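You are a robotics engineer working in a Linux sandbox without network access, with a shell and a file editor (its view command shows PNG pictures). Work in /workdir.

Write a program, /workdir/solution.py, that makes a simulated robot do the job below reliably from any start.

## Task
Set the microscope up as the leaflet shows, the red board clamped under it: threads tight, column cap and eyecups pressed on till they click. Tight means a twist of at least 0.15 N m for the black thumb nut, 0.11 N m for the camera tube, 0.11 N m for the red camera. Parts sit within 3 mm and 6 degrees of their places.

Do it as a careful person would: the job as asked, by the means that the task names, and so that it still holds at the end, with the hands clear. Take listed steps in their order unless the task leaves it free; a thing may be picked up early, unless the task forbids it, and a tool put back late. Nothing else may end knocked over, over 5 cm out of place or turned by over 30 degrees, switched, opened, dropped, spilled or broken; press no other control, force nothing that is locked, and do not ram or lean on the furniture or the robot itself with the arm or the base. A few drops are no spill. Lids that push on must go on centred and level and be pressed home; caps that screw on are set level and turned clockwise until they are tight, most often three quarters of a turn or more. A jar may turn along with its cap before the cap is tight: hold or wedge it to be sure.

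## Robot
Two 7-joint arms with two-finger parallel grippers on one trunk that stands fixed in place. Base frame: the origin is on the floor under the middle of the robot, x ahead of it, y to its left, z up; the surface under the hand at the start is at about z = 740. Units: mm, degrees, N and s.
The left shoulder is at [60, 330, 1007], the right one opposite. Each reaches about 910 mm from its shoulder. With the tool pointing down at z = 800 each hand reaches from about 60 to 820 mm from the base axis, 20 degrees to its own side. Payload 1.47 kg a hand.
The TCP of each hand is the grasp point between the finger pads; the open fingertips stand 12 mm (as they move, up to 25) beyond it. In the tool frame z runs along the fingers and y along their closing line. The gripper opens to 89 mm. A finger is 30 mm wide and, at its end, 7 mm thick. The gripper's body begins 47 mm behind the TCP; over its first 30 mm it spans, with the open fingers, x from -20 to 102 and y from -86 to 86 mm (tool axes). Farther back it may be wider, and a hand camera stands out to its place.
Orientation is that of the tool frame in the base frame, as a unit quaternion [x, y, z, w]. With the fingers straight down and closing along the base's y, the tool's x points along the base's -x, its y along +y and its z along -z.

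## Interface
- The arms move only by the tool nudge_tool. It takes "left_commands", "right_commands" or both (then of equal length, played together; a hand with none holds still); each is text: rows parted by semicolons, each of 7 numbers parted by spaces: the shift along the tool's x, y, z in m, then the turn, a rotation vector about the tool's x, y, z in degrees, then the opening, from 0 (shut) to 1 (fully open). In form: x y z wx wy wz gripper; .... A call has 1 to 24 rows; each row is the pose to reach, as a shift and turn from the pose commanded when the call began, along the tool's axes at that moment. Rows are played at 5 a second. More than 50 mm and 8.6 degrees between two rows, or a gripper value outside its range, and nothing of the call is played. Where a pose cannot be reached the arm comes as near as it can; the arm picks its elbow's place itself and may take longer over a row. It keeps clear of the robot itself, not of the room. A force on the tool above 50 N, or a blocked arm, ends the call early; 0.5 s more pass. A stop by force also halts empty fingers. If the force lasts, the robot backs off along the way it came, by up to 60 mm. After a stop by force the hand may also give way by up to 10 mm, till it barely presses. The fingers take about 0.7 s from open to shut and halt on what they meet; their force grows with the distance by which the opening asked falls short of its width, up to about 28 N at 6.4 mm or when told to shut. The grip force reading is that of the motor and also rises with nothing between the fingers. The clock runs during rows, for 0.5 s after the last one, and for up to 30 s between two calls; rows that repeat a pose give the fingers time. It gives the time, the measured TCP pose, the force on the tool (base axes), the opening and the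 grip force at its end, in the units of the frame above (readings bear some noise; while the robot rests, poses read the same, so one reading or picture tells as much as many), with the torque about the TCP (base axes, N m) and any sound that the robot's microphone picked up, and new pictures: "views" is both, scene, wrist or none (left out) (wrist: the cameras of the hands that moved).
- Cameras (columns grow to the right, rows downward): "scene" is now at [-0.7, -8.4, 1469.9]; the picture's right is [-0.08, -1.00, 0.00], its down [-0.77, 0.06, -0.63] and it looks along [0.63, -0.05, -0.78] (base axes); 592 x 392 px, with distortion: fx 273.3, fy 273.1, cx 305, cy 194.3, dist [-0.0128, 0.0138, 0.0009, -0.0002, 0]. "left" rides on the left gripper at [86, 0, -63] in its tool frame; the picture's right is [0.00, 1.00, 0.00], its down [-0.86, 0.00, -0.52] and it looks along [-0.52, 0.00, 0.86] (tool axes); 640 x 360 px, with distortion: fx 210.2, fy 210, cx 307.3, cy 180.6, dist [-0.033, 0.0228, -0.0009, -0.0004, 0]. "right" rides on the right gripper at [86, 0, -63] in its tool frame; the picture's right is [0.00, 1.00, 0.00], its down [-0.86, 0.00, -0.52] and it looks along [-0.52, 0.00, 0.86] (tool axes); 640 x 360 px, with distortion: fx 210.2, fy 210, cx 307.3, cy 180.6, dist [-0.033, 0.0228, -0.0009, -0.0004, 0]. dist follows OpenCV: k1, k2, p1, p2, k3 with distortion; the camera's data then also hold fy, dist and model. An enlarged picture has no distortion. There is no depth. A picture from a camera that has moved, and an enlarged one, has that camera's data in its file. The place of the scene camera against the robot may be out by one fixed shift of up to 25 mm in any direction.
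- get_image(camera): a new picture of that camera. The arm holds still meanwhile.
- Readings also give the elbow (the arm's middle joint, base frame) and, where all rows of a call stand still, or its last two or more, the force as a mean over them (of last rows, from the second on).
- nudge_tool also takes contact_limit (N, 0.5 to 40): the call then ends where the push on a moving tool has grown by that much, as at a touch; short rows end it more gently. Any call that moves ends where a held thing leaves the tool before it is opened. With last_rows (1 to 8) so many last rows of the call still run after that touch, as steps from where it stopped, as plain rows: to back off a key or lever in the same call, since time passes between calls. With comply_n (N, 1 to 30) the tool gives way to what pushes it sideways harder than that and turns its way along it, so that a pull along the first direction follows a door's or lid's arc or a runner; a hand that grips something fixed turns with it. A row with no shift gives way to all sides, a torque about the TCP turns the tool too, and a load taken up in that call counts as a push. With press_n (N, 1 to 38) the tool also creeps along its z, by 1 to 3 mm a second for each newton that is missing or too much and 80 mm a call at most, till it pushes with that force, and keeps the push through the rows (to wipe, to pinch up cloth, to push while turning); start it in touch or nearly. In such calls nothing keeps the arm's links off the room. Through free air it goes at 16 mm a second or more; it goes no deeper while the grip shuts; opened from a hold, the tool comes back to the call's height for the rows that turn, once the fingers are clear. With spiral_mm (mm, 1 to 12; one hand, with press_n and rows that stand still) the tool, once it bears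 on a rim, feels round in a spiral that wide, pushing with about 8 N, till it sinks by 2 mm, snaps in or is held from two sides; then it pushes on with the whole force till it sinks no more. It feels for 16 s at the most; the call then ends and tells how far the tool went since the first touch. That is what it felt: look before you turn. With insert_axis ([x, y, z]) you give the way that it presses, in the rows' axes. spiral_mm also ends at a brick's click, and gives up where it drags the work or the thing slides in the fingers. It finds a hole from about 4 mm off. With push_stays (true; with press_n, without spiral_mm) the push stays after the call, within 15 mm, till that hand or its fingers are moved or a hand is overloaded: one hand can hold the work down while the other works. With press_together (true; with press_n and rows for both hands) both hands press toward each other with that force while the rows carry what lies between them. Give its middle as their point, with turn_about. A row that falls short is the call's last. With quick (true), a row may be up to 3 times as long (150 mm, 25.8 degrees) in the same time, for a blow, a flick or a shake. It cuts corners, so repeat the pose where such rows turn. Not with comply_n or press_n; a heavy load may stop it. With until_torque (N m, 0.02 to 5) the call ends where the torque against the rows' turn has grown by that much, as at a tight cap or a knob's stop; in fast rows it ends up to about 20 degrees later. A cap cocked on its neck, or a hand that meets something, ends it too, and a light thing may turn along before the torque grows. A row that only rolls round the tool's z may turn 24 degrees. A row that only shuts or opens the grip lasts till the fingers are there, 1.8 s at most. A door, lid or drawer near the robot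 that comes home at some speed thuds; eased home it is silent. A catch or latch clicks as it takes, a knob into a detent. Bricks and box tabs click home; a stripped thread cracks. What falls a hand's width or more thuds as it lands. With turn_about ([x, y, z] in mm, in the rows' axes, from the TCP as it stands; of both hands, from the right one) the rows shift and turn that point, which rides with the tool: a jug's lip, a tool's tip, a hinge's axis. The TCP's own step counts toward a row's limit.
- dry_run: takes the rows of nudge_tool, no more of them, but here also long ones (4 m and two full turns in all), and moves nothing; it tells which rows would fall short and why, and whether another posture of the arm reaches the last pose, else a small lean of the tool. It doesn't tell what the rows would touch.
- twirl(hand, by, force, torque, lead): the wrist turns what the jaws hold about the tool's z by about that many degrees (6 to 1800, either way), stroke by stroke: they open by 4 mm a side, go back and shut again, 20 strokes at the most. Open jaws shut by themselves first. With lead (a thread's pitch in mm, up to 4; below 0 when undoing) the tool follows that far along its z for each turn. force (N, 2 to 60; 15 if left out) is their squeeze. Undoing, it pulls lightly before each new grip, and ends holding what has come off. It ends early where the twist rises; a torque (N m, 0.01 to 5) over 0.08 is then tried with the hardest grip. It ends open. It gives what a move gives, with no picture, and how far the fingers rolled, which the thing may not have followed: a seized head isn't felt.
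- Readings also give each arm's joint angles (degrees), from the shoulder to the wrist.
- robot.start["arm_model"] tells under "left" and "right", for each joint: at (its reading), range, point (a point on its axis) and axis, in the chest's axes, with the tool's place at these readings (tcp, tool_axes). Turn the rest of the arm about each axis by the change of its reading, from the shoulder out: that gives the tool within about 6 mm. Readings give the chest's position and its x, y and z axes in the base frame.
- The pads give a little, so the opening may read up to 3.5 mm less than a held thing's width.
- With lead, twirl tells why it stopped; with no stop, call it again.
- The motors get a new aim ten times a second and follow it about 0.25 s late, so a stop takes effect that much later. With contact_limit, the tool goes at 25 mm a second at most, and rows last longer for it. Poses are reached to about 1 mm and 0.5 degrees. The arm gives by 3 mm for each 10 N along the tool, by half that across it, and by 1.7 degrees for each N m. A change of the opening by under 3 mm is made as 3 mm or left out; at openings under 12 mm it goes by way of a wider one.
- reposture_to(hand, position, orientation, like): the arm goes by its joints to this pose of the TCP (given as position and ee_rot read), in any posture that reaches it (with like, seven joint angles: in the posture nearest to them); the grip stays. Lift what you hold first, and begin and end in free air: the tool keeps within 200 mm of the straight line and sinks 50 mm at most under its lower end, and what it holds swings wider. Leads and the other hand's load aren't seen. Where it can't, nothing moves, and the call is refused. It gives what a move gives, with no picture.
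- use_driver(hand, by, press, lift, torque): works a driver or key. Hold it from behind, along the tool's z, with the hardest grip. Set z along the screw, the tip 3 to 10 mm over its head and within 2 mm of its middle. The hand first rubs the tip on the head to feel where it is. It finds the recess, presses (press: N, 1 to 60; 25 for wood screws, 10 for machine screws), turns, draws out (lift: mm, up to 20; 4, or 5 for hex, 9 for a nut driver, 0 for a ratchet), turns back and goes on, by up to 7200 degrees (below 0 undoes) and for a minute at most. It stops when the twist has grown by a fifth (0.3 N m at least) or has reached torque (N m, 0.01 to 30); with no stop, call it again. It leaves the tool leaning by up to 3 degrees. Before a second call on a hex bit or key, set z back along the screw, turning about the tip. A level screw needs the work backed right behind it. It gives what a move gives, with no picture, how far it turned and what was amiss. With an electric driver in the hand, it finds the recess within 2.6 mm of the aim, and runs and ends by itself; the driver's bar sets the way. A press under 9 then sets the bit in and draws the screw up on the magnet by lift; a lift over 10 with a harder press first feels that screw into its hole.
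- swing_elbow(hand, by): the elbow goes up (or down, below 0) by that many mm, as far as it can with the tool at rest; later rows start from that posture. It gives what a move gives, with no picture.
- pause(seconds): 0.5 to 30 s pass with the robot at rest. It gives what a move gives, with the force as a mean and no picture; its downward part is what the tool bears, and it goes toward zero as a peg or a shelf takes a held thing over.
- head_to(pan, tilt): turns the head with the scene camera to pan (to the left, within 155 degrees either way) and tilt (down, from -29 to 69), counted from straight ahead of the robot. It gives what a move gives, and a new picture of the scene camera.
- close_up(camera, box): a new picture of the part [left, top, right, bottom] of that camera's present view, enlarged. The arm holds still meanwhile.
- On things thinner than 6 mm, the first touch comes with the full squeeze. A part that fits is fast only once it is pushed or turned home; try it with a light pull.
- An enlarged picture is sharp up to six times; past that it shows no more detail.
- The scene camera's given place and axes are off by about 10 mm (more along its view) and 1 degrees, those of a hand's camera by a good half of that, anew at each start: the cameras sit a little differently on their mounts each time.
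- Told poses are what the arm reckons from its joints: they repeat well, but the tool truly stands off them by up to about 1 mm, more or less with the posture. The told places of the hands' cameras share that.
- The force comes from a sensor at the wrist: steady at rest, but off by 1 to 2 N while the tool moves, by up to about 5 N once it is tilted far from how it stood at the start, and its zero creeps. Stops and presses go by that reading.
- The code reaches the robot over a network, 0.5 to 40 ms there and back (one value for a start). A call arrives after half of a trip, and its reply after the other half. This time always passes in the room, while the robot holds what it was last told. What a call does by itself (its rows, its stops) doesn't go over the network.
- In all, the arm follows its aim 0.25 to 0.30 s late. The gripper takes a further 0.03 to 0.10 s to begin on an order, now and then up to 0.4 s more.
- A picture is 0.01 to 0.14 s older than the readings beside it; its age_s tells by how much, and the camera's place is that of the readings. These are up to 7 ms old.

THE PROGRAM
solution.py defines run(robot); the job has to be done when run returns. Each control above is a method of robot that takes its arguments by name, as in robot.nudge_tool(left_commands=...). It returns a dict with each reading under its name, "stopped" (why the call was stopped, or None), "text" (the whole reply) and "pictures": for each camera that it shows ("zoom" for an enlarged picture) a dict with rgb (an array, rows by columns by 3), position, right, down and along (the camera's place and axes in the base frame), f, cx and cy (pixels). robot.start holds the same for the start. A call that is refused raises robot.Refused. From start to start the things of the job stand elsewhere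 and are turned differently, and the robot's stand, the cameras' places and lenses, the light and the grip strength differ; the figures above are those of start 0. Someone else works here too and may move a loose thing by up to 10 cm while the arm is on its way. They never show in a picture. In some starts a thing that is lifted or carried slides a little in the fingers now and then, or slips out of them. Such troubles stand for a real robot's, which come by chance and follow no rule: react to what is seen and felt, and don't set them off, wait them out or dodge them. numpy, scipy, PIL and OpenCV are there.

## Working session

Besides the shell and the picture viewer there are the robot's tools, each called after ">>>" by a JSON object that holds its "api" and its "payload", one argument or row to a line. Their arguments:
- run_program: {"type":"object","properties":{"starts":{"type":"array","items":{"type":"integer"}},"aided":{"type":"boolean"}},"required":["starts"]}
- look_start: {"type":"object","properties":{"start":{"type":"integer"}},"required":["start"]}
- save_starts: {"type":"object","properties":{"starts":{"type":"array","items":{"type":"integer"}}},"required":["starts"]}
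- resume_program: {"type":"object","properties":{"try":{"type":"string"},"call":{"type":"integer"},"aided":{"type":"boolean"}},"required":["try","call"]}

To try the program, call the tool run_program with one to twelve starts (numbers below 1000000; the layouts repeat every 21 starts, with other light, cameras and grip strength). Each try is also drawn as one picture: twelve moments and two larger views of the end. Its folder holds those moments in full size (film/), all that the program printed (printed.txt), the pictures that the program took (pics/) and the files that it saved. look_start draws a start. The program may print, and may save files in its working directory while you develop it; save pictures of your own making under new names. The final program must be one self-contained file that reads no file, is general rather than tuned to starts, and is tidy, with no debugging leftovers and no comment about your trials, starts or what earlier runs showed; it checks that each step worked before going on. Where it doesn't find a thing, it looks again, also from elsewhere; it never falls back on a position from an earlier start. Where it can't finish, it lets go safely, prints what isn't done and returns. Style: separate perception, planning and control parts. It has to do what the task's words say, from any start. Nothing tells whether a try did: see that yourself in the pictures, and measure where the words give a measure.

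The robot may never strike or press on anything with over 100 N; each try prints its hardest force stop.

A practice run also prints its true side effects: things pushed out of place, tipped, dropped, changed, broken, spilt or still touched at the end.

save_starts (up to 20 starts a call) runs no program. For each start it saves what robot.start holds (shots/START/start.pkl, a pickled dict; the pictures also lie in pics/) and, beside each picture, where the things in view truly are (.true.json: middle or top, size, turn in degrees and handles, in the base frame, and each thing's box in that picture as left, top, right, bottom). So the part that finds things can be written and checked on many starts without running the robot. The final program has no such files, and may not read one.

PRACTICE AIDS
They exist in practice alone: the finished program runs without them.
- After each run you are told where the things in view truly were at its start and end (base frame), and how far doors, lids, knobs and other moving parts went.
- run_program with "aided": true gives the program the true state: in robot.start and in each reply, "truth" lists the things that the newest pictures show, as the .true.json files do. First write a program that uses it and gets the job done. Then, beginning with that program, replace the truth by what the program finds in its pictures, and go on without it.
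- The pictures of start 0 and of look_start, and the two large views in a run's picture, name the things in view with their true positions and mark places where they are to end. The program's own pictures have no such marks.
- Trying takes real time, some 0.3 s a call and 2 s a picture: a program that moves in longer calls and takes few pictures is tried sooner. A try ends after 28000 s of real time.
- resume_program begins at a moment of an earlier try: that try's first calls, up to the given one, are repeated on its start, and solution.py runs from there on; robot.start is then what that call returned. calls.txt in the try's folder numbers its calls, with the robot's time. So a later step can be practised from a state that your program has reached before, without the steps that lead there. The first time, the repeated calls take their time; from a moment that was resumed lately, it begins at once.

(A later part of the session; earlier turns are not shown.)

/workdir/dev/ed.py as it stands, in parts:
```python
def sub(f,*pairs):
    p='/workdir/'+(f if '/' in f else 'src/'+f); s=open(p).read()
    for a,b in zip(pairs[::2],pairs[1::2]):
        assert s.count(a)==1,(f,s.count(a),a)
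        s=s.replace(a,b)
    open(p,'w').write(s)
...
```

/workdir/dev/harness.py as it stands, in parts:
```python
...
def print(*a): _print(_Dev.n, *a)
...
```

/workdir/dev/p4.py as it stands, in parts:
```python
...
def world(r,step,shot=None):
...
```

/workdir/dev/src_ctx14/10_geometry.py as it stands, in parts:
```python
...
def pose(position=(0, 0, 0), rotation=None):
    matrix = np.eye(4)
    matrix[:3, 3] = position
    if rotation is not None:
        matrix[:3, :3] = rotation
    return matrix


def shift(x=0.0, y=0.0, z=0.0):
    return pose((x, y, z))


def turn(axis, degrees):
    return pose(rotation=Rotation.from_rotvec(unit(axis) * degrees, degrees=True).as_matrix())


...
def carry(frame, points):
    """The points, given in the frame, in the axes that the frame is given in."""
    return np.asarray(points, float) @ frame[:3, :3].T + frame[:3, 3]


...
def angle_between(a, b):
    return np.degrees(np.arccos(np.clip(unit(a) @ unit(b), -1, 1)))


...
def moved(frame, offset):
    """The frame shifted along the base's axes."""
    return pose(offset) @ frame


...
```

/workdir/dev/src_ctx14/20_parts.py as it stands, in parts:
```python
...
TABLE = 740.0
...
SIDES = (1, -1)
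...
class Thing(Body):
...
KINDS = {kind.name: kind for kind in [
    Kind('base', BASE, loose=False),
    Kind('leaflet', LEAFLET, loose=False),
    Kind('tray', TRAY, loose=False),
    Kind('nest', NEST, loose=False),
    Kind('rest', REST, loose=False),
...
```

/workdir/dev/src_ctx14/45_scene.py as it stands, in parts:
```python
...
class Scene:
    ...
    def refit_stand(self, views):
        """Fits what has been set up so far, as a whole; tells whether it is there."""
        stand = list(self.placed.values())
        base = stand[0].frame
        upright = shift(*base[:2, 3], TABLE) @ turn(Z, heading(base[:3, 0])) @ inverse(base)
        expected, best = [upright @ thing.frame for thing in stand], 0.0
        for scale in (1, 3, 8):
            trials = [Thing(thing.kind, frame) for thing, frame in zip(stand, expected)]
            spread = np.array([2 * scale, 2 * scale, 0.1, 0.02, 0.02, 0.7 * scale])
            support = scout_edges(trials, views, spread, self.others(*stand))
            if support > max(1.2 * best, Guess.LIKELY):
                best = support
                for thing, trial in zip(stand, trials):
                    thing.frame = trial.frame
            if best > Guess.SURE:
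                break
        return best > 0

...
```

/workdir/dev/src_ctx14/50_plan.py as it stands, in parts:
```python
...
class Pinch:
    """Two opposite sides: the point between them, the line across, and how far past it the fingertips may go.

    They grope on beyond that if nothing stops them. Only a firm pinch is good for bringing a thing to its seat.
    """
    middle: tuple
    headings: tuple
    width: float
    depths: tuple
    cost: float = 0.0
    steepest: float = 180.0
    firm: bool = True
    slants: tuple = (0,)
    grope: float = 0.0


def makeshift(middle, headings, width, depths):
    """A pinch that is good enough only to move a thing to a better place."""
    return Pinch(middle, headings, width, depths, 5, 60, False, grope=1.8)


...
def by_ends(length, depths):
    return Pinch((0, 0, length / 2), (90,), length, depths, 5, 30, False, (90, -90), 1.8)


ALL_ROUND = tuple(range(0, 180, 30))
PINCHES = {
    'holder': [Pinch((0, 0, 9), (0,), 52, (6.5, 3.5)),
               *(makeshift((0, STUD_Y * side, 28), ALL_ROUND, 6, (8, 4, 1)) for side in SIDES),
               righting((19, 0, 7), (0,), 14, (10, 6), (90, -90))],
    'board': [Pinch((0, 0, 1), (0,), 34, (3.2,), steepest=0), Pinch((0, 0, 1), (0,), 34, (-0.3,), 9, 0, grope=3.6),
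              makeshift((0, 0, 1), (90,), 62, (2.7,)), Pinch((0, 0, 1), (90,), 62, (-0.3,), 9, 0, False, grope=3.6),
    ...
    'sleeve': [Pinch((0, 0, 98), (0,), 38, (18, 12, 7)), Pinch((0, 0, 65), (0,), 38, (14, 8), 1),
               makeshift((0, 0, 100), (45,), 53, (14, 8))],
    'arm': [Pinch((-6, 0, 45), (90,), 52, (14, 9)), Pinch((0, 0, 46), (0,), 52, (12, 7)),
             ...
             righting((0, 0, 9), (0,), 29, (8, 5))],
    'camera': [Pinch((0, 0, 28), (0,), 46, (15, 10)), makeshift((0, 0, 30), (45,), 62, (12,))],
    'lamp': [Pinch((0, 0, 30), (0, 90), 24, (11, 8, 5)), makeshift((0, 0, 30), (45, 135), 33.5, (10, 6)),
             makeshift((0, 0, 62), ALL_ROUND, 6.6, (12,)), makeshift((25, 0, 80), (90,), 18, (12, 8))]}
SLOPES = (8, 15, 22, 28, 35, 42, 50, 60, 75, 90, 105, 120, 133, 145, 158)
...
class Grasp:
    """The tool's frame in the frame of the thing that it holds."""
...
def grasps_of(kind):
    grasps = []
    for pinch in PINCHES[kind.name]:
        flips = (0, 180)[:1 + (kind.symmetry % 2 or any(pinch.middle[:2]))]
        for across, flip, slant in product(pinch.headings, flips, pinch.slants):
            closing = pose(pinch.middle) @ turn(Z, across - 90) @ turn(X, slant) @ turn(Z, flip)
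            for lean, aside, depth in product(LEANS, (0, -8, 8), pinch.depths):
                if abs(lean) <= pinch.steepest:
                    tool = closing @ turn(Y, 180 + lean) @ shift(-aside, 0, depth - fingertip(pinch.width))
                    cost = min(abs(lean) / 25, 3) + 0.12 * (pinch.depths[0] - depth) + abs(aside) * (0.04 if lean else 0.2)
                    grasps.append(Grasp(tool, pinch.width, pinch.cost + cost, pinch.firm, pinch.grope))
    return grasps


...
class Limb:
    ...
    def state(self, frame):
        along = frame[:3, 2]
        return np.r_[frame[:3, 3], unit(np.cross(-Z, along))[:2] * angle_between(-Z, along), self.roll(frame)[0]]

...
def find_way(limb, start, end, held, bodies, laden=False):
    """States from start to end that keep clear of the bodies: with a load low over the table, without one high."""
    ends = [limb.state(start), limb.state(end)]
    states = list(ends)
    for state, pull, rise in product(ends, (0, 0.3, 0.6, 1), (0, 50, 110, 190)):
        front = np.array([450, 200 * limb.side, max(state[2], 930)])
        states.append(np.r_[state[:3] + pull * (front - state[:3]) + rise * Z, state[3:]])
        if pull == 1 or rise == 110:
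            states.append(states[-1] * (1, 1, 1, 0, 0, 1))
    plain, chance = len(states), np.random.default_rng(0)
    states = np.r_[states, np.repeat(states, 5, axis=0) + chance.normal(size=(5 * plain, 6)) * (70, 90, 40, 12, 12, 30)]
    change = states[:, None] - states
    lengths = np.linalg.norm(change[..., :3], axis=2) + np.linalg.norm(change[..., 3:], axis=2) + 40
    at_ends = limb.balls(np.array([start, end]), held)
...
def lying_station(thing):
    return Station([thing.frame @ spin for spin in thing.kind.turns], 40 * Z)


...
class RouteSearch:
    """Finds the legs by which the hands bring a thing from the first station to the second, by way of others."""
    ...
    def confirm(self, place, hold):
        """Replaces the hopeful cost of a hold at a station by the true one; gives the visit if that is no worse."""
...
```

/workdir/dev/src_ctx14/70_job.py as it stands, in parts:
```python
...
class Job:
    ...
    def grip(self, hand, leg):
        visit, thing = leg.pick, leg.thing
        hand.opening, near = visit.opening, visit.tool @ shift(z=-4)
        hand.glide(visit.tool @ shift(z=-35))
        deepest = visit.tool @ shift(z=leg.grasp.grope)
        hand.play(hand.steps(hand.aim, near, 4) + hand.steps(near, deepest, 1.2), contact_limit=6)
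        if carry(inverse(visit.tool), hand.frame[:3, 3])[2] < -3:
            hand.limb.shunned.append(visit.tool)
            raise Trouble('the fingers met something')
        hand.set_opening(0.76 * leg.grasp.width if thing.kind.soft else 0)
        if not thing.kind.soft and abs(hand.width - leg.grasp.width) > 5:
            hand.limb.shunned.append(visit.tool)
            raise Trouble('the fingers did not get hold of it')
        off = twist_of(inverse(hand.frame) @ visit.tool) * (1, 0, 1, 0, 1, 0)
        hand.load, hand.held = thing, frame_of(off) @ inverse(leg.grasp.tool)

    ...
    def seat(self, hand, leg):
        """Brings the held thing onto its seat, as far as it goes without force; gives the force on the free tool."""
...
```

```bash
cd /workdir/dev; export OMP_NUM_THREADS=1 OPENBLAS_NUM_THREADS=1; cat > /tmp/e1.py <<'E'
from ed import *
sub('45_scene.py',"spread = np.array([2 * scale, 2 * scale, 0.1, 0.02, 0.02, 0.7 * scale])","spread = np.array([2 * scale, 2 * scale, 1.2, 0.12, 0.12, 0.7 * scale])")
sub('45_scene.py','''"""Fits what has been set up so far, as a whole; tells whether it is there."""''','''"""Fits what has been set up so far as a whole, along with the arm's own error; tells whether it is there."""''')
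sub('70_job.py',"0.76 * leg.grasp.width","0.72 * leg.grasp.width")
E
PYTHONPATH=. python3 /tmp/e1.py; cat > p8.py <<'E'
"""p8.py [kinds]: share of yaws with any hold at the source on a bare table, by x"""
from p4 import *
sc,P,_=world('029_start47','holder')
XS=((760,300),(800,300),(840,300),(880,300),(920,300),(760,0),(800,0),(840,0),(880,0))
print(XS)
for name in sys.argv[1:] or PINCHES:
    k=KINDS[name]; holds=[(P.limbs[0],g) for g in grasps_of(k)]
    for rest in k.rests:
        out=[]
        for x,y in XS:
            n=0; yaws=range(0,360,30)
            th=Thing(k,pose()); St=[]
            for yaw in yaws:
                f=turn(Z,yaw)@rest; f=moved(shift(x,y,TABLE)@f,-carry(f,k.shape.centre)*(1,1,0)); St.append(lying_station(Thing(k,f)))
            S=RouteSearch(th,St,holds,[])
            for i in range(len(St)):
                for h in np.argsort(S.costs[i])[:60]:
                    if not np.isfinite(S.costs[i,h]): break
                    S.confirm(i,h)
                    if np.isfinite(S.costs[i,h]): n+=1; break
            out.append('%3d'%(100*n/len(St)))
        print('%-8s tilt %3.0f'%(name,angle_between(rest[:3,2],Z)),' '.join(out[:5]),'|',' '.join(out[5:]),flush=True)
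E
(timeout 560 python3 p8.py holder board clamp nut sleeve arm cap > /tmp/a.txt & timeout 560 python3 p8.py zoom head eyepiece eyecup tube camera lamp > /tmp/b.txt; wait); cat /tmp/a.txt /tmp/b.txt
```

```text
((760, 300), (800, 300), (840, 300), (880, 300), (920, 300), (760, 0), (800, 0), (840, 0), (880, 0))
holder   tilt   0 100 100 100 100 100 | 100 100  83  83
holder   tilt  90 100  91  91  75  75 |  91  83  75  66
holder   tilt  90 100 100 100 100  91 | 100 100 100  91
holder   tilt 138  75  75  75  66  58 |  75  66  58  41
holder   tilt 180  83  83  66  50  50 |  66  50  50  16
board    tilt   0 100   0   0   0   0 |   0   0   0   0
board    tilt  90  41  41  33  25  25 |  33  25  25   0
board    tilt  90  41  41  33  25  25 |  33  25  25   0
board    tilt  90  41  41  41  25  25 |  41  33  25  16
board    tilt 168   0   0   0   0   0 |   0   0   0   0
board    tilt 168   0   0   0   0   0 |   0   0   0   0
board    tilt  90  41  41  41  25  25 |  41  33  25  16
clamp    tilt   0 100 100 100   0   0 | 100   0   0   0
clamp    tilt  90  83  83  66  50  50 |  66  50  50   0
clamp    tilt  90  41  41  33  25  25 |  33  25  25   8
nut      tilt   0 100 100 100 100 100 | 100 100 100   0
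nut      tilt  90 100 100 100 100 100 | 100 100 100   8
nut      tilt 180 100 100 100 100   0 | 100 100   0   0
nut      tilt  41 100 100 100  75  50 | 100  91  50   8
sleeve   tilt   0 100 100 100 100 100 | 100 100 100 100
sleeve   tilt  90  91  83  75  50  33 |  75  58  41  16
arm      tilt   0 100 100 100 100  66 | 100 100  66  58
arm      tilt  90  91  91  75  66  91 |  75  66  83  91
arm      tilt  90 100 100 100 100 100 | 100 100 100  83
arm      tilt 119  91 100 100 100 100 | 100 100 100  83
arm      tilt 165 100 100 100 100  83 | 100 100  83  91
arm      tilt  96 100 100 100 100 100 | 100 100 100  66
arm      tilt  90 100 100 100 100 100 | 100 100 100 100
arm      tilt 119  83  91  91 100 100 |  91 100 100  83
cap      tilt   0 100 100 100 100 100 | 100 100 100   0
cap      tilt  90 100 100 100 100  66 | 100 100  83  16
cap      tilt 180 100 100 100 100  66 | 100 100 100   0
((760, 300), (800, 300), (840, 300), (880, 300), (920, 300), (760, 0), (800, 0), (840, 0), (880, 0))
zoom     tilt   0 100 100 100 100 100 | 100 100 100  91
zoom     tilt 113 100 100 100 100 100 | 100 100 100  75
zoom     tilt 180 100 100 100 100 100 | 100 100 100  75
zoom     tilt  90 100 100 100 100 100 | 100 100 100  91
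zoom     tilt  65  91 100 100 100 100 | 100 100 100  75
zoom     tilt  90 100 100 100  75  66 | 100  75  75  41
zoom     tilt  90 100 100 100  75  66 | 100  83  75  50
zoom     tilt  82 100 100 100  75  66 | 100  83  66  58
zoom     tilt  82 100 100 100 100  91 | 100 100  91  75
zoom     tilt  90 100 100 100  75  66 | 100  83  66  58
zoom     tilt  90 100 100 100 100  91 | 100 100 100  66
zoom     tilt  90 100 100 100 100  83 | 100 100 100  58
zoom     tilt  82 100 100 100 100 100 | 100 100 100  66
zoom     tilt  90 100 100 100  75  58 | 100  83  66  41
zoom     tilt  82 100 100 100  75  58 | 100  75  75  41
head     tilt   0 100 100 100 100 100 | 100 100 100  91
head     tilt  90  83  91 100 100 100 | 100 100 100 100
head     tilt  90 100 100 100  83  91 | 100  91  91  75
head     tilt  35 100 100 100 100 100 | 100 100 100  83
head     tilt  38 100 100 100 100 100 | 100 100 100  83
head     tilt  72 100 100  83  66  66 |  91  75  66  58
head     tilt  52 100 100 100 100 100 | 100 100 100  83
head     tilt 130 100 100 100 100  91 | 100 100 100  75
head     tilt  44 100 100 100 100 100 | 100 100 100 100
head     tilt  90  83  83  91 100 100 |  91 100 100 100
head     tilt 150 100 100 100 100  83 | 100 100  91  66
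head     tilt 162 100 100 100 100  83 | 100 100  91  41
head     tilt  29 100 100 100 100 100 | 100 100 100  75
head     tilt  52 100 100 100 100 100 | 100 100 100  75
head     tilt 102 100 100 100 100 100 | 100 100 100  83
head     tilt  90  83  83  91 100 100 |  91 100 100 100
head     tilt 130 100 100 100 100  91 | 100 100 100  83
eyepiece tilt   0 100 100 100 100 100 | 100 100 100 100
eyepiece tilt  90 100 100 100 100  75 | 100 100 100  16
eyepiece tilt 180 100 100 100 100 100 | 100 100 100 100
eyecup   tilt   0 100 100 100 100 100 | 100 100 100   0
eyecup   tilt  80 100 100 100 100  91 | 100 100 100   8
eyecup   tilt 180 100 100 100 100 100 | 100 100 100   0
tube     tilt   0 100 100 100 100 100 | 100 100 100 100
tube     tilt  90 100 100 100 100 100 | 100 100 100  25
tube     tilt 180 100 100 100 100 100 | 100 100 100 100
camera   tilt   0 100 100 100 100 100 | 100 100 100   0
camera   tilt  90  83  83  66  50  41 |  66  50  50   8
camera   tilt  90 100  91  83  75  41 |  83  75  58   8
camera   tilt 125 100 100 100 100  75 | 100 100 100   0
camera   tilt  49  83  83  66  50  41 |  66  50  50   8
camera   tilt 180 100 100 100 100  66 | 100 100 100   0
lamp     tilt   0  83  83 100 100 100 | 100 100 100  66
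lamp     tilt  90  91  83  66  50  25 |  75  50  41   8
lamp     tilt 146 100 100 100 100  83 | 100 100  91  66
lamp     tilt  72 100 100 100  83  66 | 100  91  75  50
lamp     tilt  77 100  91  83  83  58 |  91  75  66  41
lamp     tilt  90  83  83  75  50  50 |  75  58  50  25
lamp     tilt  90  91  83  75  50  41 |  75  58  50  16
```

```bash
cd /workdir/dev; export OMP_NUM_THREADS=1 OPENBLAS_NUM_THREADS=1; sed -n 95,212p ../src/20_parts.py | cut -c1-175; python3 - <<'E'
from lib import *
print({k:len(grasps_of(KINDS[k])) for k in PINCHES})
E
```

```text
class Kind:
    """It is the same in as many turns as its symmetry tells; in as many as its guises, but for one painted mark.

    It mostly lies at one of its tilts, and at one of its perches over the table. A lid has a plain top this wide.
    """
    name: str
    shape: Shape
    symmetry: int = 1
    loose: bool = True
    perches: tuple = (3,)
    tilts: tuple = (0,)
    reversible: bool = False
    soft: bool = False
    mark: str = None
    guises: int = 1
    lid: float = 0.0

    ROUND = 24

    @property
    def turns(self):
        """The turns about z that leave it looking the same."""
        return [turn(Z, 360 * k / self.symmetry) for k in range(self.symmetry)]

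    @cached_property
    def rests(self):
        """Its stable attitudes on a level top, upright first, as frames under its centre."""
        ups = [Z]
        for up in self.shape.stable_ups() if self.loose else ():
            if min(angle_between(one, other) for one in self.alike(up) for other in ups) > 20:
                ups.append(up)
        tipped = [inverse(aligned(pose(), up)) for up in ups]
        lowest = [carry(tip, self.shape.hull)[:, 2].min() if self.loose else 0.0 for tip in tipped]
        middle = self.shape.skin[0].mean(axis=0)
        return [shift(*-carry(tip, middle)[:2], -low) @ tip for tip, low in zip(tipped, lowest)]

    @cached_property
    def ups(self):
        """All the directions, in its own frame, that point up in a stable attitude."""
        return np.array([up for rest in self.rests for up in self.alike(rest[2, :3])])

    def alike(self, direction):
        return [carry(spin, direction * (1, side, side)) for spin in self.turns for side in SIDES[:1 + self.reversible]]

    def levelled(self, frame):
        """The frame turned about the thing's middle into the nearest stable attitude."""
        up, middle = frame[:3, :3] @ self.ups[(self.ups @ frame[2, :3]).argmax()], pose(carry(frame, self.shape.centre))
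        return middle @ inverse(aligned(pose(), up)) @ inverse(middle) @ frame

    def unrest(self, frame):
        """By how many degrees it is out of the nearest stable attitude."""
        return gap(frame, self.levelled(frame))[1]

    def reversed(self, frame):
        return frame @ pose(self.shape.centre) @ turn(X, 180) @ pose(-self.shape.centre)

    def righted(self, frame):
        """The same place: with z up if the thing is the same upside down, and with y level if it is round."""
        if self.reversible and frame[2, 2] < 0:
            frame = self.reversed(frame)
        return frame @ turn(Z, heading(frame[2])) if self.symmetry == self.ROUND else frame

    def oddness(self, frame):
        """By how many degrees its tilt differs from the ways in which it mostly lies."""
        return np.abs(np.subtract(self.tilts, angle_between(frame[:3, 2], Z))).min()

    def nearest(self, frame, model):
        """The frame for the same place that is most like the model."""
        if self.reversible and frame[:3, 2] @ model[:3, 2] < 0:
            frame = self.reversed(frame)
        if self.symmetry == self.ROUND:
            return frame @ turn(Z, heading(model[:3, 0] @ frame[:3, :3]))
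        return min((frame @ spin for spin in self.turns), key=lambda like: gap(like, model)[1])

    def apart(self, first, second):
        """Distance and angle between two of its places, whichever way it is turned."""
        distance = np.linalg.norm(carry(first, self.shape.centre) - carry(second, self.shape.centre))
        if self.symmetry == self.ROUND:
            return distance, angle_between(first[:3, 2], second[:3, 2])
        return distance, min(gap(first @ spin, second)[1] for spin in self.turns)


class Thing(Body):
    def __init__(self, kind, frame):
        super().__init__(kind.shape, frame)
        self.kind = kind


KINDS = {kind.name: kind for kind in [
    Kind('base', BASE, loose=False),
    Kind('leaflet', LEAFLET, loose=False),
    Kind('tray', TRAY, loose=False),
    Kind('nest', NEST, loose=False),
    Kind('rest', REST, loose=False),
    Kind('holder', HOLDER, 2),
    Kind('board', BOARD, perches=(2, 13), mark='dark', guises=2),
    Kind('clamp', CLAMP, 2, perches=(2, 13), reversible=True),
    Kind('nut', NUT, Kind.ROUND),
    Kind('sleeve', SLEEVE, 4, reversible=True),
    Kind('arm', ARM),
    Kind('cap', CAP, 4, lid=27),
    Kind('zoom', ZOOM, mark='red', guises=4),
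    Kind('head', HEAD, tilts=(0, 34)),
    Kind('eyepiece', EYEPIECE, Kind.ROUND),
    Kind('eyecup', EYECUP, Kind.ROUND, soft=True),
    Kind('tube', TUBE, Kind.ROUND, tilts=(0, 90)),
    Kind('camera', CAMERA, 4),
    Kind('lamp', LAMP)]}

HAND_CAMERA = shift(86.17, 0, -62.26) @ turn(Y, -31.13) @ turn(Z, 90)
WIDEST = 88.8


def fingertip(width):
    """How far the fingertips stand beyond the TCP at this opening."""
    return np.sqrt(55 ** 2 - (width / 2 - 8.93) ** 2) - 29.74


{'holder': 4632, 'board': 426, 'clamp': 414, 'nut': 639, 'sleeve': 582, 'arm': 4428, 'cap': 879, 'zoom': 5304, 'head': 5232, 'eyepiece': 588, 'eyecup': 639, 'tube': 1128, 'camera': 243, 'lamp': 2376}
```

```bash
cd /workdir/dev; export OMP_NUM_THREADS=1 OPENBLAS_NUM_THREADS=1; grep -n "^CAMERA\|^LAMP\|^SLEEVE\|^ZOOM" -A4 ../src/20_parts.py | cut -c1-170; cat > /tmp/e1.py <<'E'
from ed import *
sub('50_plan.py',"""    They grope on beyond that if nothing stops them. Only a firm pinch is good for bringing a thing to its seat.
    \"\"\"""","""    They grope on beyond that if nothing stops them. Only a firm pinch is good for bringing a thing to its seat.
    Where the thing may roll between the pads, they close further by the yielding.
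    \"\"\"""")
sub('50_plan.py',"""    slants: tuple = (0,)
    grope: float = 0.0
""","""    slants: tuple = (0,)
    grope: float = 0.0
    yielding: float = 0.0
""")
sub('50_plan.py',"""ALL_ROUND = tuple(range(0, 180, 30))""","""def askew(middle, faces, side):
    \"\"\"Pinches over the edges of a square bar that lies too far off to be taken by its faces.\"\"\"
    widths = {angle: round(side * np.sqrt(2) * np.sin(np.radians(45 + angle))) for angle in (15, 27)}
    return [Pinch(middle, tuple(face + angle * way for face, way in product(faces, SIDES)), width, (5, 1), 7, 120, False,
                  grope=1.8, yielding=width - side) for angle, width in widths.items()]


ALL_ROUND = tuple(range(0, 180, 30))""")
sub('50_plan.py',"makeshift((0, 0, 100), (45,), 53, (14, 8))],","makeshift((0, 0, 100), (45,), 53, (14, 8)), *askew((0, 0, 65), (0,), 38)],")
sub('50_plan.py',"makeshift((0, 0, 30), (45,), 62, (12,))],","makeshift((0, 0, 30), (45,), 62, (12,)), by_ends(43, (9, 5))],")
sub('50_plan.py',"makeshift((25, 0, 80), (90,), 18, (12, 8))]}","makeshift((25, 0, 80), (90,), 18, (12, 8)),\n             *askew((0, 0, 24), (0, 90), 24)]}")
sub('50_plan.py',"""    firm: bool
    grope: float
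""","""    firm: bool
    grope: float
    yielding: float
""")
sub('50_plan.py',"grasps.append(Grasp(tool, pinch.width, pinch.cost + cost, pinch.firm, pinch.grope))","grasps.append(Grasp(tool, pinch.width, pinch.cost + cost, pinch.firm, pinch.grope, pinch.yielding))")
sub('70_job.py',"if not thing.kind.soft and abs(hand.width - leg.grasp.width) > 5:","if not thing.kind.soft and not -5 - leg.grasp.yielding < hand.width - leg.grasp.width < 5:")
sub('50_plan.py',"front = np.array([450, 200 * limb.side, max(state[2], 930)])","front = np.array([490 if laden else 450, 200 * limb.side, max(state[2], 840 if laden else 930)])")
E
PYTHONPATH=. python3 /tmp/e1.py; timeout 500 python3 p8.py sleeve lamp camera
```

```text
36:SLEEVE = Shape([block('dark', 38, 38, 0, 110, bore=15.3, fillet=0.4), block('dark', 33, 33, 2.2, 107.8, bore=13.5)])
37-ARM = Shape([
38-    block('pale', 52, 52, 0, 60, bore=15.2, fillet=0.6),
39-    block('pale', 38, 40.5, 9, 31, x=-45, fillet=0.6),
40-    drum('dark', 74, 12.4, 31, x=-COLUMN_X, bore=27.4, fillet=0.6),
--
47:ZOOM = Shape([
48-    drum('dark', 47.5, 0, 9.4, fillet=0.8),
49-    drum('pale', 54, 9.4, 49, fillet=3),
50-    drum('pale', 65.5, 49, 54, fillet=0.8),
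51-    drum('dark', 56.4, 54, 86),
--
71:CAMERA = Shape([
72-    drum('metal', 30, 0, 7.3),
73-    block('red', 41.6, 41.6, 7.3, 43),
74-    block('red', 46, 41.6, 9.5, 40.8),
75-    block('red', 41.6, 46, 9.5, 40.8)])
76:LAMP = Shape([
77-    block('mirror', 24, 24, 0, 38, corner=0.5),
78-    drum('dark', 6.6, 38, 75),
79-    drum('dark', 6.6, 0, 20, frame=shift(z=75) @ turn(Y, 45), crisp=False),
80-    drum('dark', 18, -10, 10, frame=shift(25, 0, 80) @ turn(Y, 124), fillet=2)], spacing=2)
((760, 300), (800, 300), (840, 300), (880, 300), (920, 300), (760, 0), (800, 0), (840, 0), (880, 0))
sleeve   tilt   0 100 100 100 100 100 | 100 100 100 100
sleeve   tilt  90 100 100 100 100  33 | 100 100  41  16
lamp     tilt   0  83  83 100 100 100 | 100 100 100  83
lamp     tilt  90 100 100  91  66  25 |  91  75  41   8
lamp     tilt 146 100 100 100 100 100 | 100 100 100  91
lamp     tilt  72 100 100 100 100  83 | 100 100  91  66
lamp     tilt  77 100 100 100 100  91 | 100 100 100  75
lamp     tilt  90 100 100 100  75  50 | 100  75  50  25
lamp     tilt  90 100 100  91  75  41 |  91  75  58  16
camera   tilt   0 100 100 100 100 100 | 100 100 100   0
camera   tilt  90 100 100 100 100  75 | 100 100  83   8
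camera   tilt  90 100  91  83  83  50 |  83  83  75  25
camera   tilt 125 100 100 100 100  91 | 100 100 100  25
camera   tilt  49 100 100  75  66  41 |  75  66  50   8
camera   tilt 180 100 100 100 100  66 | 100 100 100   0
```

```bash
cd /workdir; ls; ls dev; wc -l src/*; ls runs | tail -15
```

```text
dev
pics
runs
shots
solution.py
src
start0
CF.pkl
J.pkl
M5.pkl
M6.pkl
MF.pkl
build.py
c1.py
c2.py
c3.py
c4.py
c5.py
d1.py
d2.py
d3.py
det
dx.sh
e1.py
e2.py
e3.py
e4.py
e5.py
e6.py
e7.py
ed.py
f1.py
g1.py
h1.py
harness.py
j1.py
j2.py
k1.py
k2.py
k3.py
k4.py
la.py
lc.sh
lg.sh
lib.py
m1.py
m2.py
m3.py
m4.py
m5.py
m6.py
mfit.py
mk.sh
mock.py
mont.py
o1.py
p1.py
p2.py
p3.py
p4.py
p5.py
p6.py
p7.py
p8.py
par.json
pm.py
rp.py
rr.py
s1.py
sh.py
shm.py
show.py
src_ctx10
src_ctx11
src_ctx13
src_ctx14
src_ctx5
src_ctx7
src_ctx9
sv.py
sv2.py
t.py
tr.py
why.py
x1.py
x_clamp.py
x_cup.py
x_drop.py
xcore.py
   293 src/10_geometry.py
   220 src/20_parts.py
   240 src/30_views.py
   400 src/40_search.py
   163 src/45_scene.py
   838 src/50_plan.py
   294 src/60_control.py
   358 src/70_job.py
  2806 total
028_start38
028_start39
028_start40
029_start42
029_start43
029_start45
029_start46
029_start47
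029_start48
029_start49
029_start51
029_start52
029_start55
029_start57
029_start58
```

```bash
cd /workdir/dev; cat build.py; cat p1.py; diff -r src_ctx14 ../src | head -300
```

```text
"""build.py final | build.py dev [until=STEP] [from=RUN_DIR_PREFIX:STEP] [extra=FILE]"""
import sys,glob,pickle
src=''.join(open(f).read() for f in sorted(glob.glob('/workdir/src/*.py')))
if sys.argv[1]=='dev':
    o=dict(a.split('=',1) for a in sys.argv[2:]); st=None
    if 'from' in o:
        r,step=o['from'].split(':'); d=glob.glob('/workdir/runs/%s*'%r)[0]
        st=pickle.load(open(d+'/rec.pkl','rb'))['states'][step]; print('resume try',d.split('/')[-1],'call',st['n'])
    src+='\nUNTIL=%r\nSTATE=%r\nSKIP=%r\n'%(o.get('until'),st,o.get('skip','').split(','))+open('/workdir/dev/harness.py').read()
    if 'extra' in o: src+=open(o['extra']).read()
open('/workdir/solution.py','w').write(src); compile(src,'solution.py','exec')
from lib import *
ST=pickle.load(open('/workdir/shots/0/start.pkl','rb'))
LIMBS=[Limb(n,Joints(ST['arm_model'][n],ST['chest position'])) for n in ('left','right')]
def desc(l):
    def v(x):
        s=l.limb.state(x.tool); return '(%d,%d l%d r%d o%d)'%(x.frame[0,3],x.frame[1,3],np.hypot(*s[3:5]),l.limb.roll(x.tool)[1],x.opening)
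    return '%s %s g%d/%.1f %s>%s'%(l.thing.kind.name,l.limb.name[0],angle_between(l.grasp.tool[:3,2],-Z),l.grasp.cost,v(l.pick),v(l.put))
def scene(s):
    sc=Scene(); sc.things=[Thing(KINDS[n],f) for n,f in pickle.load(open('det/%d.pkl'%s,'rb'))]; sc.outline=pickle.load(open('det/o%d.pkl'%s,'rb'))
    sc.placed={'base':[t for t in sc.things if t.kind.name=='base'][0]}
    for t in sc.things:
        if t.kind.loose and t.kind.name!='arm' and (t.kind.unrest(t.frame)<8 or t.kind.name=='clamp'): t.frame=t.kind.righted(t.kind.levelled(t.frame))
        if t.kind.loose: sc.settle(t,t.centre+Z)
    return sc
def sim(s,full):
    sc=scene(s); P=Planner(LIMBS,sc); o=[]; t00=time.time(); costs=[]
    old=P.route
    def route(*a,**k):
        r=old(*a,**k); costs.append(round(float(r[0]),1)); return r
    P.route=route
    for st in STEPS:
        if st.name=='arm':
            U=P.open_steps()[1:]
            for _ in range(2):
                U=[u for u in U if P.is_urgent(u)]; V=[]
                for later in U[::-1]:
                    t0=time.time(); costs.clear(); l=P.early_leg(later)
                    if l: l.thing.frame=l.put.frame
                    else: V.append(later)
                    o.append('EARLY %s %s %s %.0fs'%(later.name,l and desc(l),costs,time.time()-t0))
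                U=V
        t0=time.time(); txt=[]; costs.clear()
        for _ in range(5):
            l=P.next_leg(st)
            if not l: txt.append('NO ROUTE' if P.things_for(st) else 'MISSING'); break
            txt.append(desc(l)); l.thing.frame=l.put.frame
            if l.put.station.step: break
        th=l.thing if l else (P.things_for(st)+[Thing(KINDS[st.kind],pose())])[0]
        if th not in sc.things: sc.things.append(th)
        th.frame=sc.placed[st.parent].frame@st.seat; sc.placed[st.name]=th
        if st.press and l:
            f=P.pressing_frame(l.limb,th,st.press,l.put.tool); txt[-1]+=' press '+('NONE' if f is None else '%d'%angle_between(f[:3,2],-th.frame[:3,2]))
        if full or not l or len(txt)>1 or costs[0]>9 or 'NONE' in txt[-1]: o.append('%s: %s %s %.0fs'%(st.name,' | '.join(txt),costs,time.time()-t0))
    n=[len(list(P.survey_frames(l,k))) for k in range(3) for l in LIMBS]
    print(s,sc.placed['base'].frame[:2,3].round(),n,'%.0fs'%(time.time()-t00),'\n   '+'\n   '.join(o),flush=True)
if __name__=='__main__':
    for s in map(int,sys.argv[1:]): sim(s,len(sys.argv)==2)
diff -r src_ctx14/30_views.py ../src/30_views.py
14d13
<         self.offset = (tool @ HAND_CAMERA)[:3, 3] - picture['position']
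15a15,23
>         self.normal, self.pull = 0.02 * np.eye(6), np.zeros(6)
>         self.align(picture, tool)
> 
>     def align(self, picture, tool):
>         """Sets the offset from all pictures so far: a part of it is fixed in the base's axes, a part in the tool's."""
>         leverage = np.c_[np.eye(3), tool[:3, :3]]
>         self.normal += leverage.T @ leverage
>         self.pull += leverage.T @ ((tool @ HAND_CAMERA)[:3, 3] - picture['position'])
>         self.offset = leverage @ np.linalg.solve(self.normal, self.pull)
diff -r src_ctx14/45_scene.py ../src/45_scene.py
143c143
<         """Fits what has been set up so far, as a whole; tells whether it is there."""
---
>         """Fits what has been set up so far as a whole, along with the arm's own error; tells whether it is there."""
150c150
<             spread = np.array([2 * scale, 2 * scale, 0.1, 0.02, 0.02, 0.7 * scale])
---
>             spread = np.array([2 * scale, 2 * scale, 1.2, 0.12, 0.12, 0.7 * scale])
diff -r src_ctx14/50_plan.py ../src/50_plan.py
59a60
>     Where the thing may roll between the pads, they close further by the yielding.
69a71
>     yielding: float = 0.0
85a88,94
> def askew(middle, faces, side):
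>     """Pinches over the edges of a square bar that lies too far off to be taken by its faces."""
>     widths = {angle: round(side * np.sqrt(2) * np.sin(np.radians(45 + angle))) for angle in (15, 27)}
>     return [Pinch(middle, tuple(face + angle * way for face, way in product(faces, SIDES)), width, (5, 1), 7, 120, False,
>                   grope=1.8, yielding=width - side) for angle, width in widths.items()]
> 
> 
100c109
<                makeshift((0, 0, 100), (45,), 53, (14, 8))],
---
>                makeshift((0, 0, 100), (45,), 53, (14, 8)), *askew((0, 0, 65), (0,), 38)],
120c129
<     'camera': [Pinch((0, 0, 28), (0,), 46, (15, 10)), makeshift((0, 0, 30), (45,), 62, (12,))],
---
>     'camera': [Pinch((0, 0, 28), (0,), 46, (15, 10)), makeshift((0, 0, 30), (45,), 62, (12,)), by_ends(43, (9, 5))],
122c131,132
<              makeshift((0, 0, 62), ALL_ROUND, 6.6, (12,)), makeshift((25, 0, 80), (90,), 18, (12, 8))]}
---
>              makeshift((0, 0, 62), ALL_ROUND, 6.6, (12,)), makeshift((25, 0, 80), (90,), 18, (12, 8)),
>              *askew((0, 0, 24), (0, 90), 24)]}
134a145
>     yielding: float
148c159
<                     grasps.append(Grasp(tool, pinch.width, pinch.cost + cost, pinch.firm, pinch.grope))
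---
>                     grasps.append(Grasp(tool, pinch.width, pinch.cost + cost, pinch.firm, pinch.grope, pinch.yielding))
381c392
<         front = np.array([450, 200 * limb.side, max(state[2], 930)])
---
>         front = np.array([490 if laden else 450, 200 * limb.side, max(state[2], 840 if laden else 930)])
diff -r src_ctx14/60_control.py ../src/60_control.py
153a154
>         self.camera.align(picture, self.frame)
diff -r src_ctx14/70_job.py ../src/70_job.py
167,168c167,168
<         hand.set_opening(0.76 * leg.grasp.width if thing.kind.soft else 0)
<         if not thing.kind.soft and abs(hand.width - leg.grasp.width) > 5:
---
>         hand.set_opening(0.72 * leg.grasp.width if thing.kind.soft else 0)
>         if not thing.kind.soft and not -5 - leg.grasp.yielding < hand.width - leg.grasp.width < 5:
```

```bash
cd /workdir/dev; export OMP_NUM_THREADS=1 OPENBLAS_NUM_THREADS=1; (timeout 560 python3 p1.py 0 1 2 3 4 > /tmp/pa.txt 2>&1 &) ; timeout 560 python3 p1.py 10 11 12 13 14 > /tmp/pb.txt 2>&1; sleep 5; cat /tmp/pa.txt /tmp/pb.txt | cut -c1-200
```

```text
0 [602. -91.] [6, 6, 5, 5, 6, 6] 126s 
   left nut: nut r g34/1.9 (813,-67 l35 r126 o31)>(440,50 l34 r74 o38) | nut r g0/0.3 (440,50 l0 r120 o38)>(601,-47 l0 r102 o31) [inf, 13.7, 0.8] 12s
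   EARLY left lamp lamp r g14/0.6 (769,-244 l15 r203 o38)>(487,269 l14 r174 o38) [10.2] 6s
   EARLY tube None [inf] 16s
   EARLY tube None [inf] 16s
   arm: arm l g49/2.3 (718,372 l44 r273 o66)>(698,-91 l49 r109 o59) [9.3] 1s
   head: head r g29/5.2 (481,158 l7 r173 o44)>(679,-308 l29 r241 o44) | head r g0/0.0 (679,-308 l0 r31 o68)>(598,-91 l0 r23 o61) [14.4, 12.4, 0.3] 18s
   tube: tube r g105/3.5 (776,-354 l15 r23 o43)>(455,-107 l15 r95 o43) | tube r g42/4.0 (455,-107 l47 r63 o43)>(465,0 l42 r73 o43) | tube r g7/0.3 (465,0 l8 r205 o43)>(615,-91 l8 r156 o36) [inf, 23.0,
1 [602. -40.] [6, 6, 5, 5, 6, 6] 66s 
   left clamp: clamp r g0/4.0 (540,-331 l0 r181 o48)>(665,-375 l0 r175 o48) | clamp r g7/0.6 (665,-375 l7 r175 o48)>(601,4 l7 r213 o41) [inf, 15.4, 2.2] 2s
   right clamp: clamp r g0/4.0 (539,-398 l0 r172 o48)>(665,-375 l0 r175 o48) | clamp r g7/0.6 (665,-375 l7 r175 o48)>(601,-83 l7 r205 o41) [inf, 15.5, 2.3] 2s
   sleeve: sleeve l g42/2.0 (895,180 l42 r-13 o52)>(698,-39 l41 r38 o45) [13.9, 23.7] 9s
   EARLY left lamp lamp r g7/0.3 (713,-288 l8 r38 o38)>(459,-47 l7 r69 o38) [9.1] 5s
   EARLY tube tube r g49/4.3 (817,-318 l40 r-5 o43)>(665,-250 l49 r78 o43) [17.9] 2s
2 [602. -40.] [6, 6, 5, 5, 6, 6] 38s 
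   EARLY left lamp lamp r g7/0.3 (656,-428 l7 r98 o38)>(459,-27 l7 r187 o38) [8.3] 5s
   EARLY tube tube r g59/5.1 (840,-156 l33 r40 o43)>(665,-250 l59 r89 o43) [23.6] 2s
   arm: arm l g34/2.0 (816,294 l35 r-13 o66)>(698,-39 l35 r288 o59) [10.2, 13.8] 3s
   right lamp: MISSING [] 0s
3 [603. -90.] [6, 6, 5, 5, 6, 6] 51s 
   sleeve: sleeve r g27/6.4 (829,-49 l28 r157 o67)>(465,-75 l27 r240 o67) | sleeve r g27/2.2 (465,-75 l27 r77 o52)>(699,-89 l28 r205 o45) [inf, 22.7, 3.8] 11s
   EARLY tube tube r g105/3.5 (742,-362 l15 r-1 o43)>(455,-57 l15 r100 o43) [23.3] 2s
   tube: tube r g42/4.4 (455,-57 l47 r69 o43)>(465,25 l42 r91 o43) | tube r g7/0.3 (465,25 l8 r223 o43)>(617,-89 l7 r156 o36) [inf, 17.2, 1.0] 5s
10 [603. -39.] [6, 6, 5, 5, 6, 6] 51s 
   EARLY left lamp lamp r g34/6.7 (825,-153 l35 r120 o20)>(459,-77 l34 r261 o20) [17.9] 7s
   EARLY tube tube r g104/3.5 (798,-255 l15 r156 o43)>(664,-469 l15 r72 o43) [28.1] 2s
   tube: tube r g42/4.4 (664,-469 l47 r277 o43)>(465,25 l42 r91 o43) | tube r g14/1.1 (465,25 l15 r226 o43)>(618,-39 l15 r143 o36) [inf, 18.8, 1.6] 10s
11 [601.  60.] [6, 6, 5, 5, 6, 6] 43s 
   EARLY left lamp lamp l g49/9.8 (850,33 l50 r127 o46)>(715,280 l49 r224 o46) [27.4] 9s
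   EARLY tube tube l g49/4.7 (500,43 l42 r42 o36)>(465,-25 l49 r241 o43) [17.0] 2s
12 [602.  60.] [6, 6, 5, 5, 6, 6] 53s 
   sleeve: sleeve l g42/2.4 (843,169 l42 r122 o52)>(699,60 l42 r98 o45) [10.7, 15.4] 3s
   EARLY left lamp lamp r g34/6.7 (801,-182 l35 r120 o20)>(462,144 l34 r242 o20) [16.5] 8s
   EARLY tube tube r g42/4.0 (773,-20 l48 r102 o43)>(440,25 l42 r60 o43) [17.2] 2s
   EARLY zoom zoom l g42/6.7 (830,70 l42 r134 o79)>(465,500 l41 r89 o79) [17.4] 6s
13 [602.  59.] [6, 6, 5, 5, 6, 6] 75s 
   EARLY left lamp lamp r g7/1.4 (744,-191 l8 r77 o38)>(459,-50 l7 r212 o38) [10.8] 6s
   EARLY tube tube l g89/5.8 (805,82 l37 r121 o55)>(445,400 l7 r84 o55) [34.0] 3s
   tube: tube l g49/4.3 (445,400 l39 r173 o43)>(465,50 l49 r71 o43) | tube l g7/0.3 (465,50 l7 r248 o43)>(616,58 l8 r207 o36) [inf, 16.2, 1.3] 5s
   left lamp: lamp l g7/0.3 (459,-50 l7 r46 o38)>(459,50 l7 r37 o38) | lamp l g7/1.0 (459,50 l7 r37 o38)>(601,154 l8 r284 o31) [inf, 7.8, 2.1] 41s
14 [602.  60.] [6, 6, 5, 5, 6, 6] 55s 
   EARLY left lamp lamp r g42/2.4 (813,-81 l42 r133 o38)>(459,-22 l42 r51 o38) [18.9] 11s
   EARLY tube tube r g90/3.5 (623,-442 l0 r156 o43)>(490,-480 l0 r68 o43) [26.0] 5s
   EARLY zoom zoom l g42/2.4 (862,261 l42 r51 o60)>(515,400 l42 r72 o60) [13.8] 4s
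   tube: tube r g89/3.5 (490,-480 l0 r248 o43)>(455,57 l0 r165 o43) | tube l g42/4.0 (455,57 l47 r69 o43)>(490,425 l42 r237 o43) | tube l g7/0.3 (490,425 l7 r30 o43)>(616,60 l8 r207 o36) [inf, 23.0, i
```

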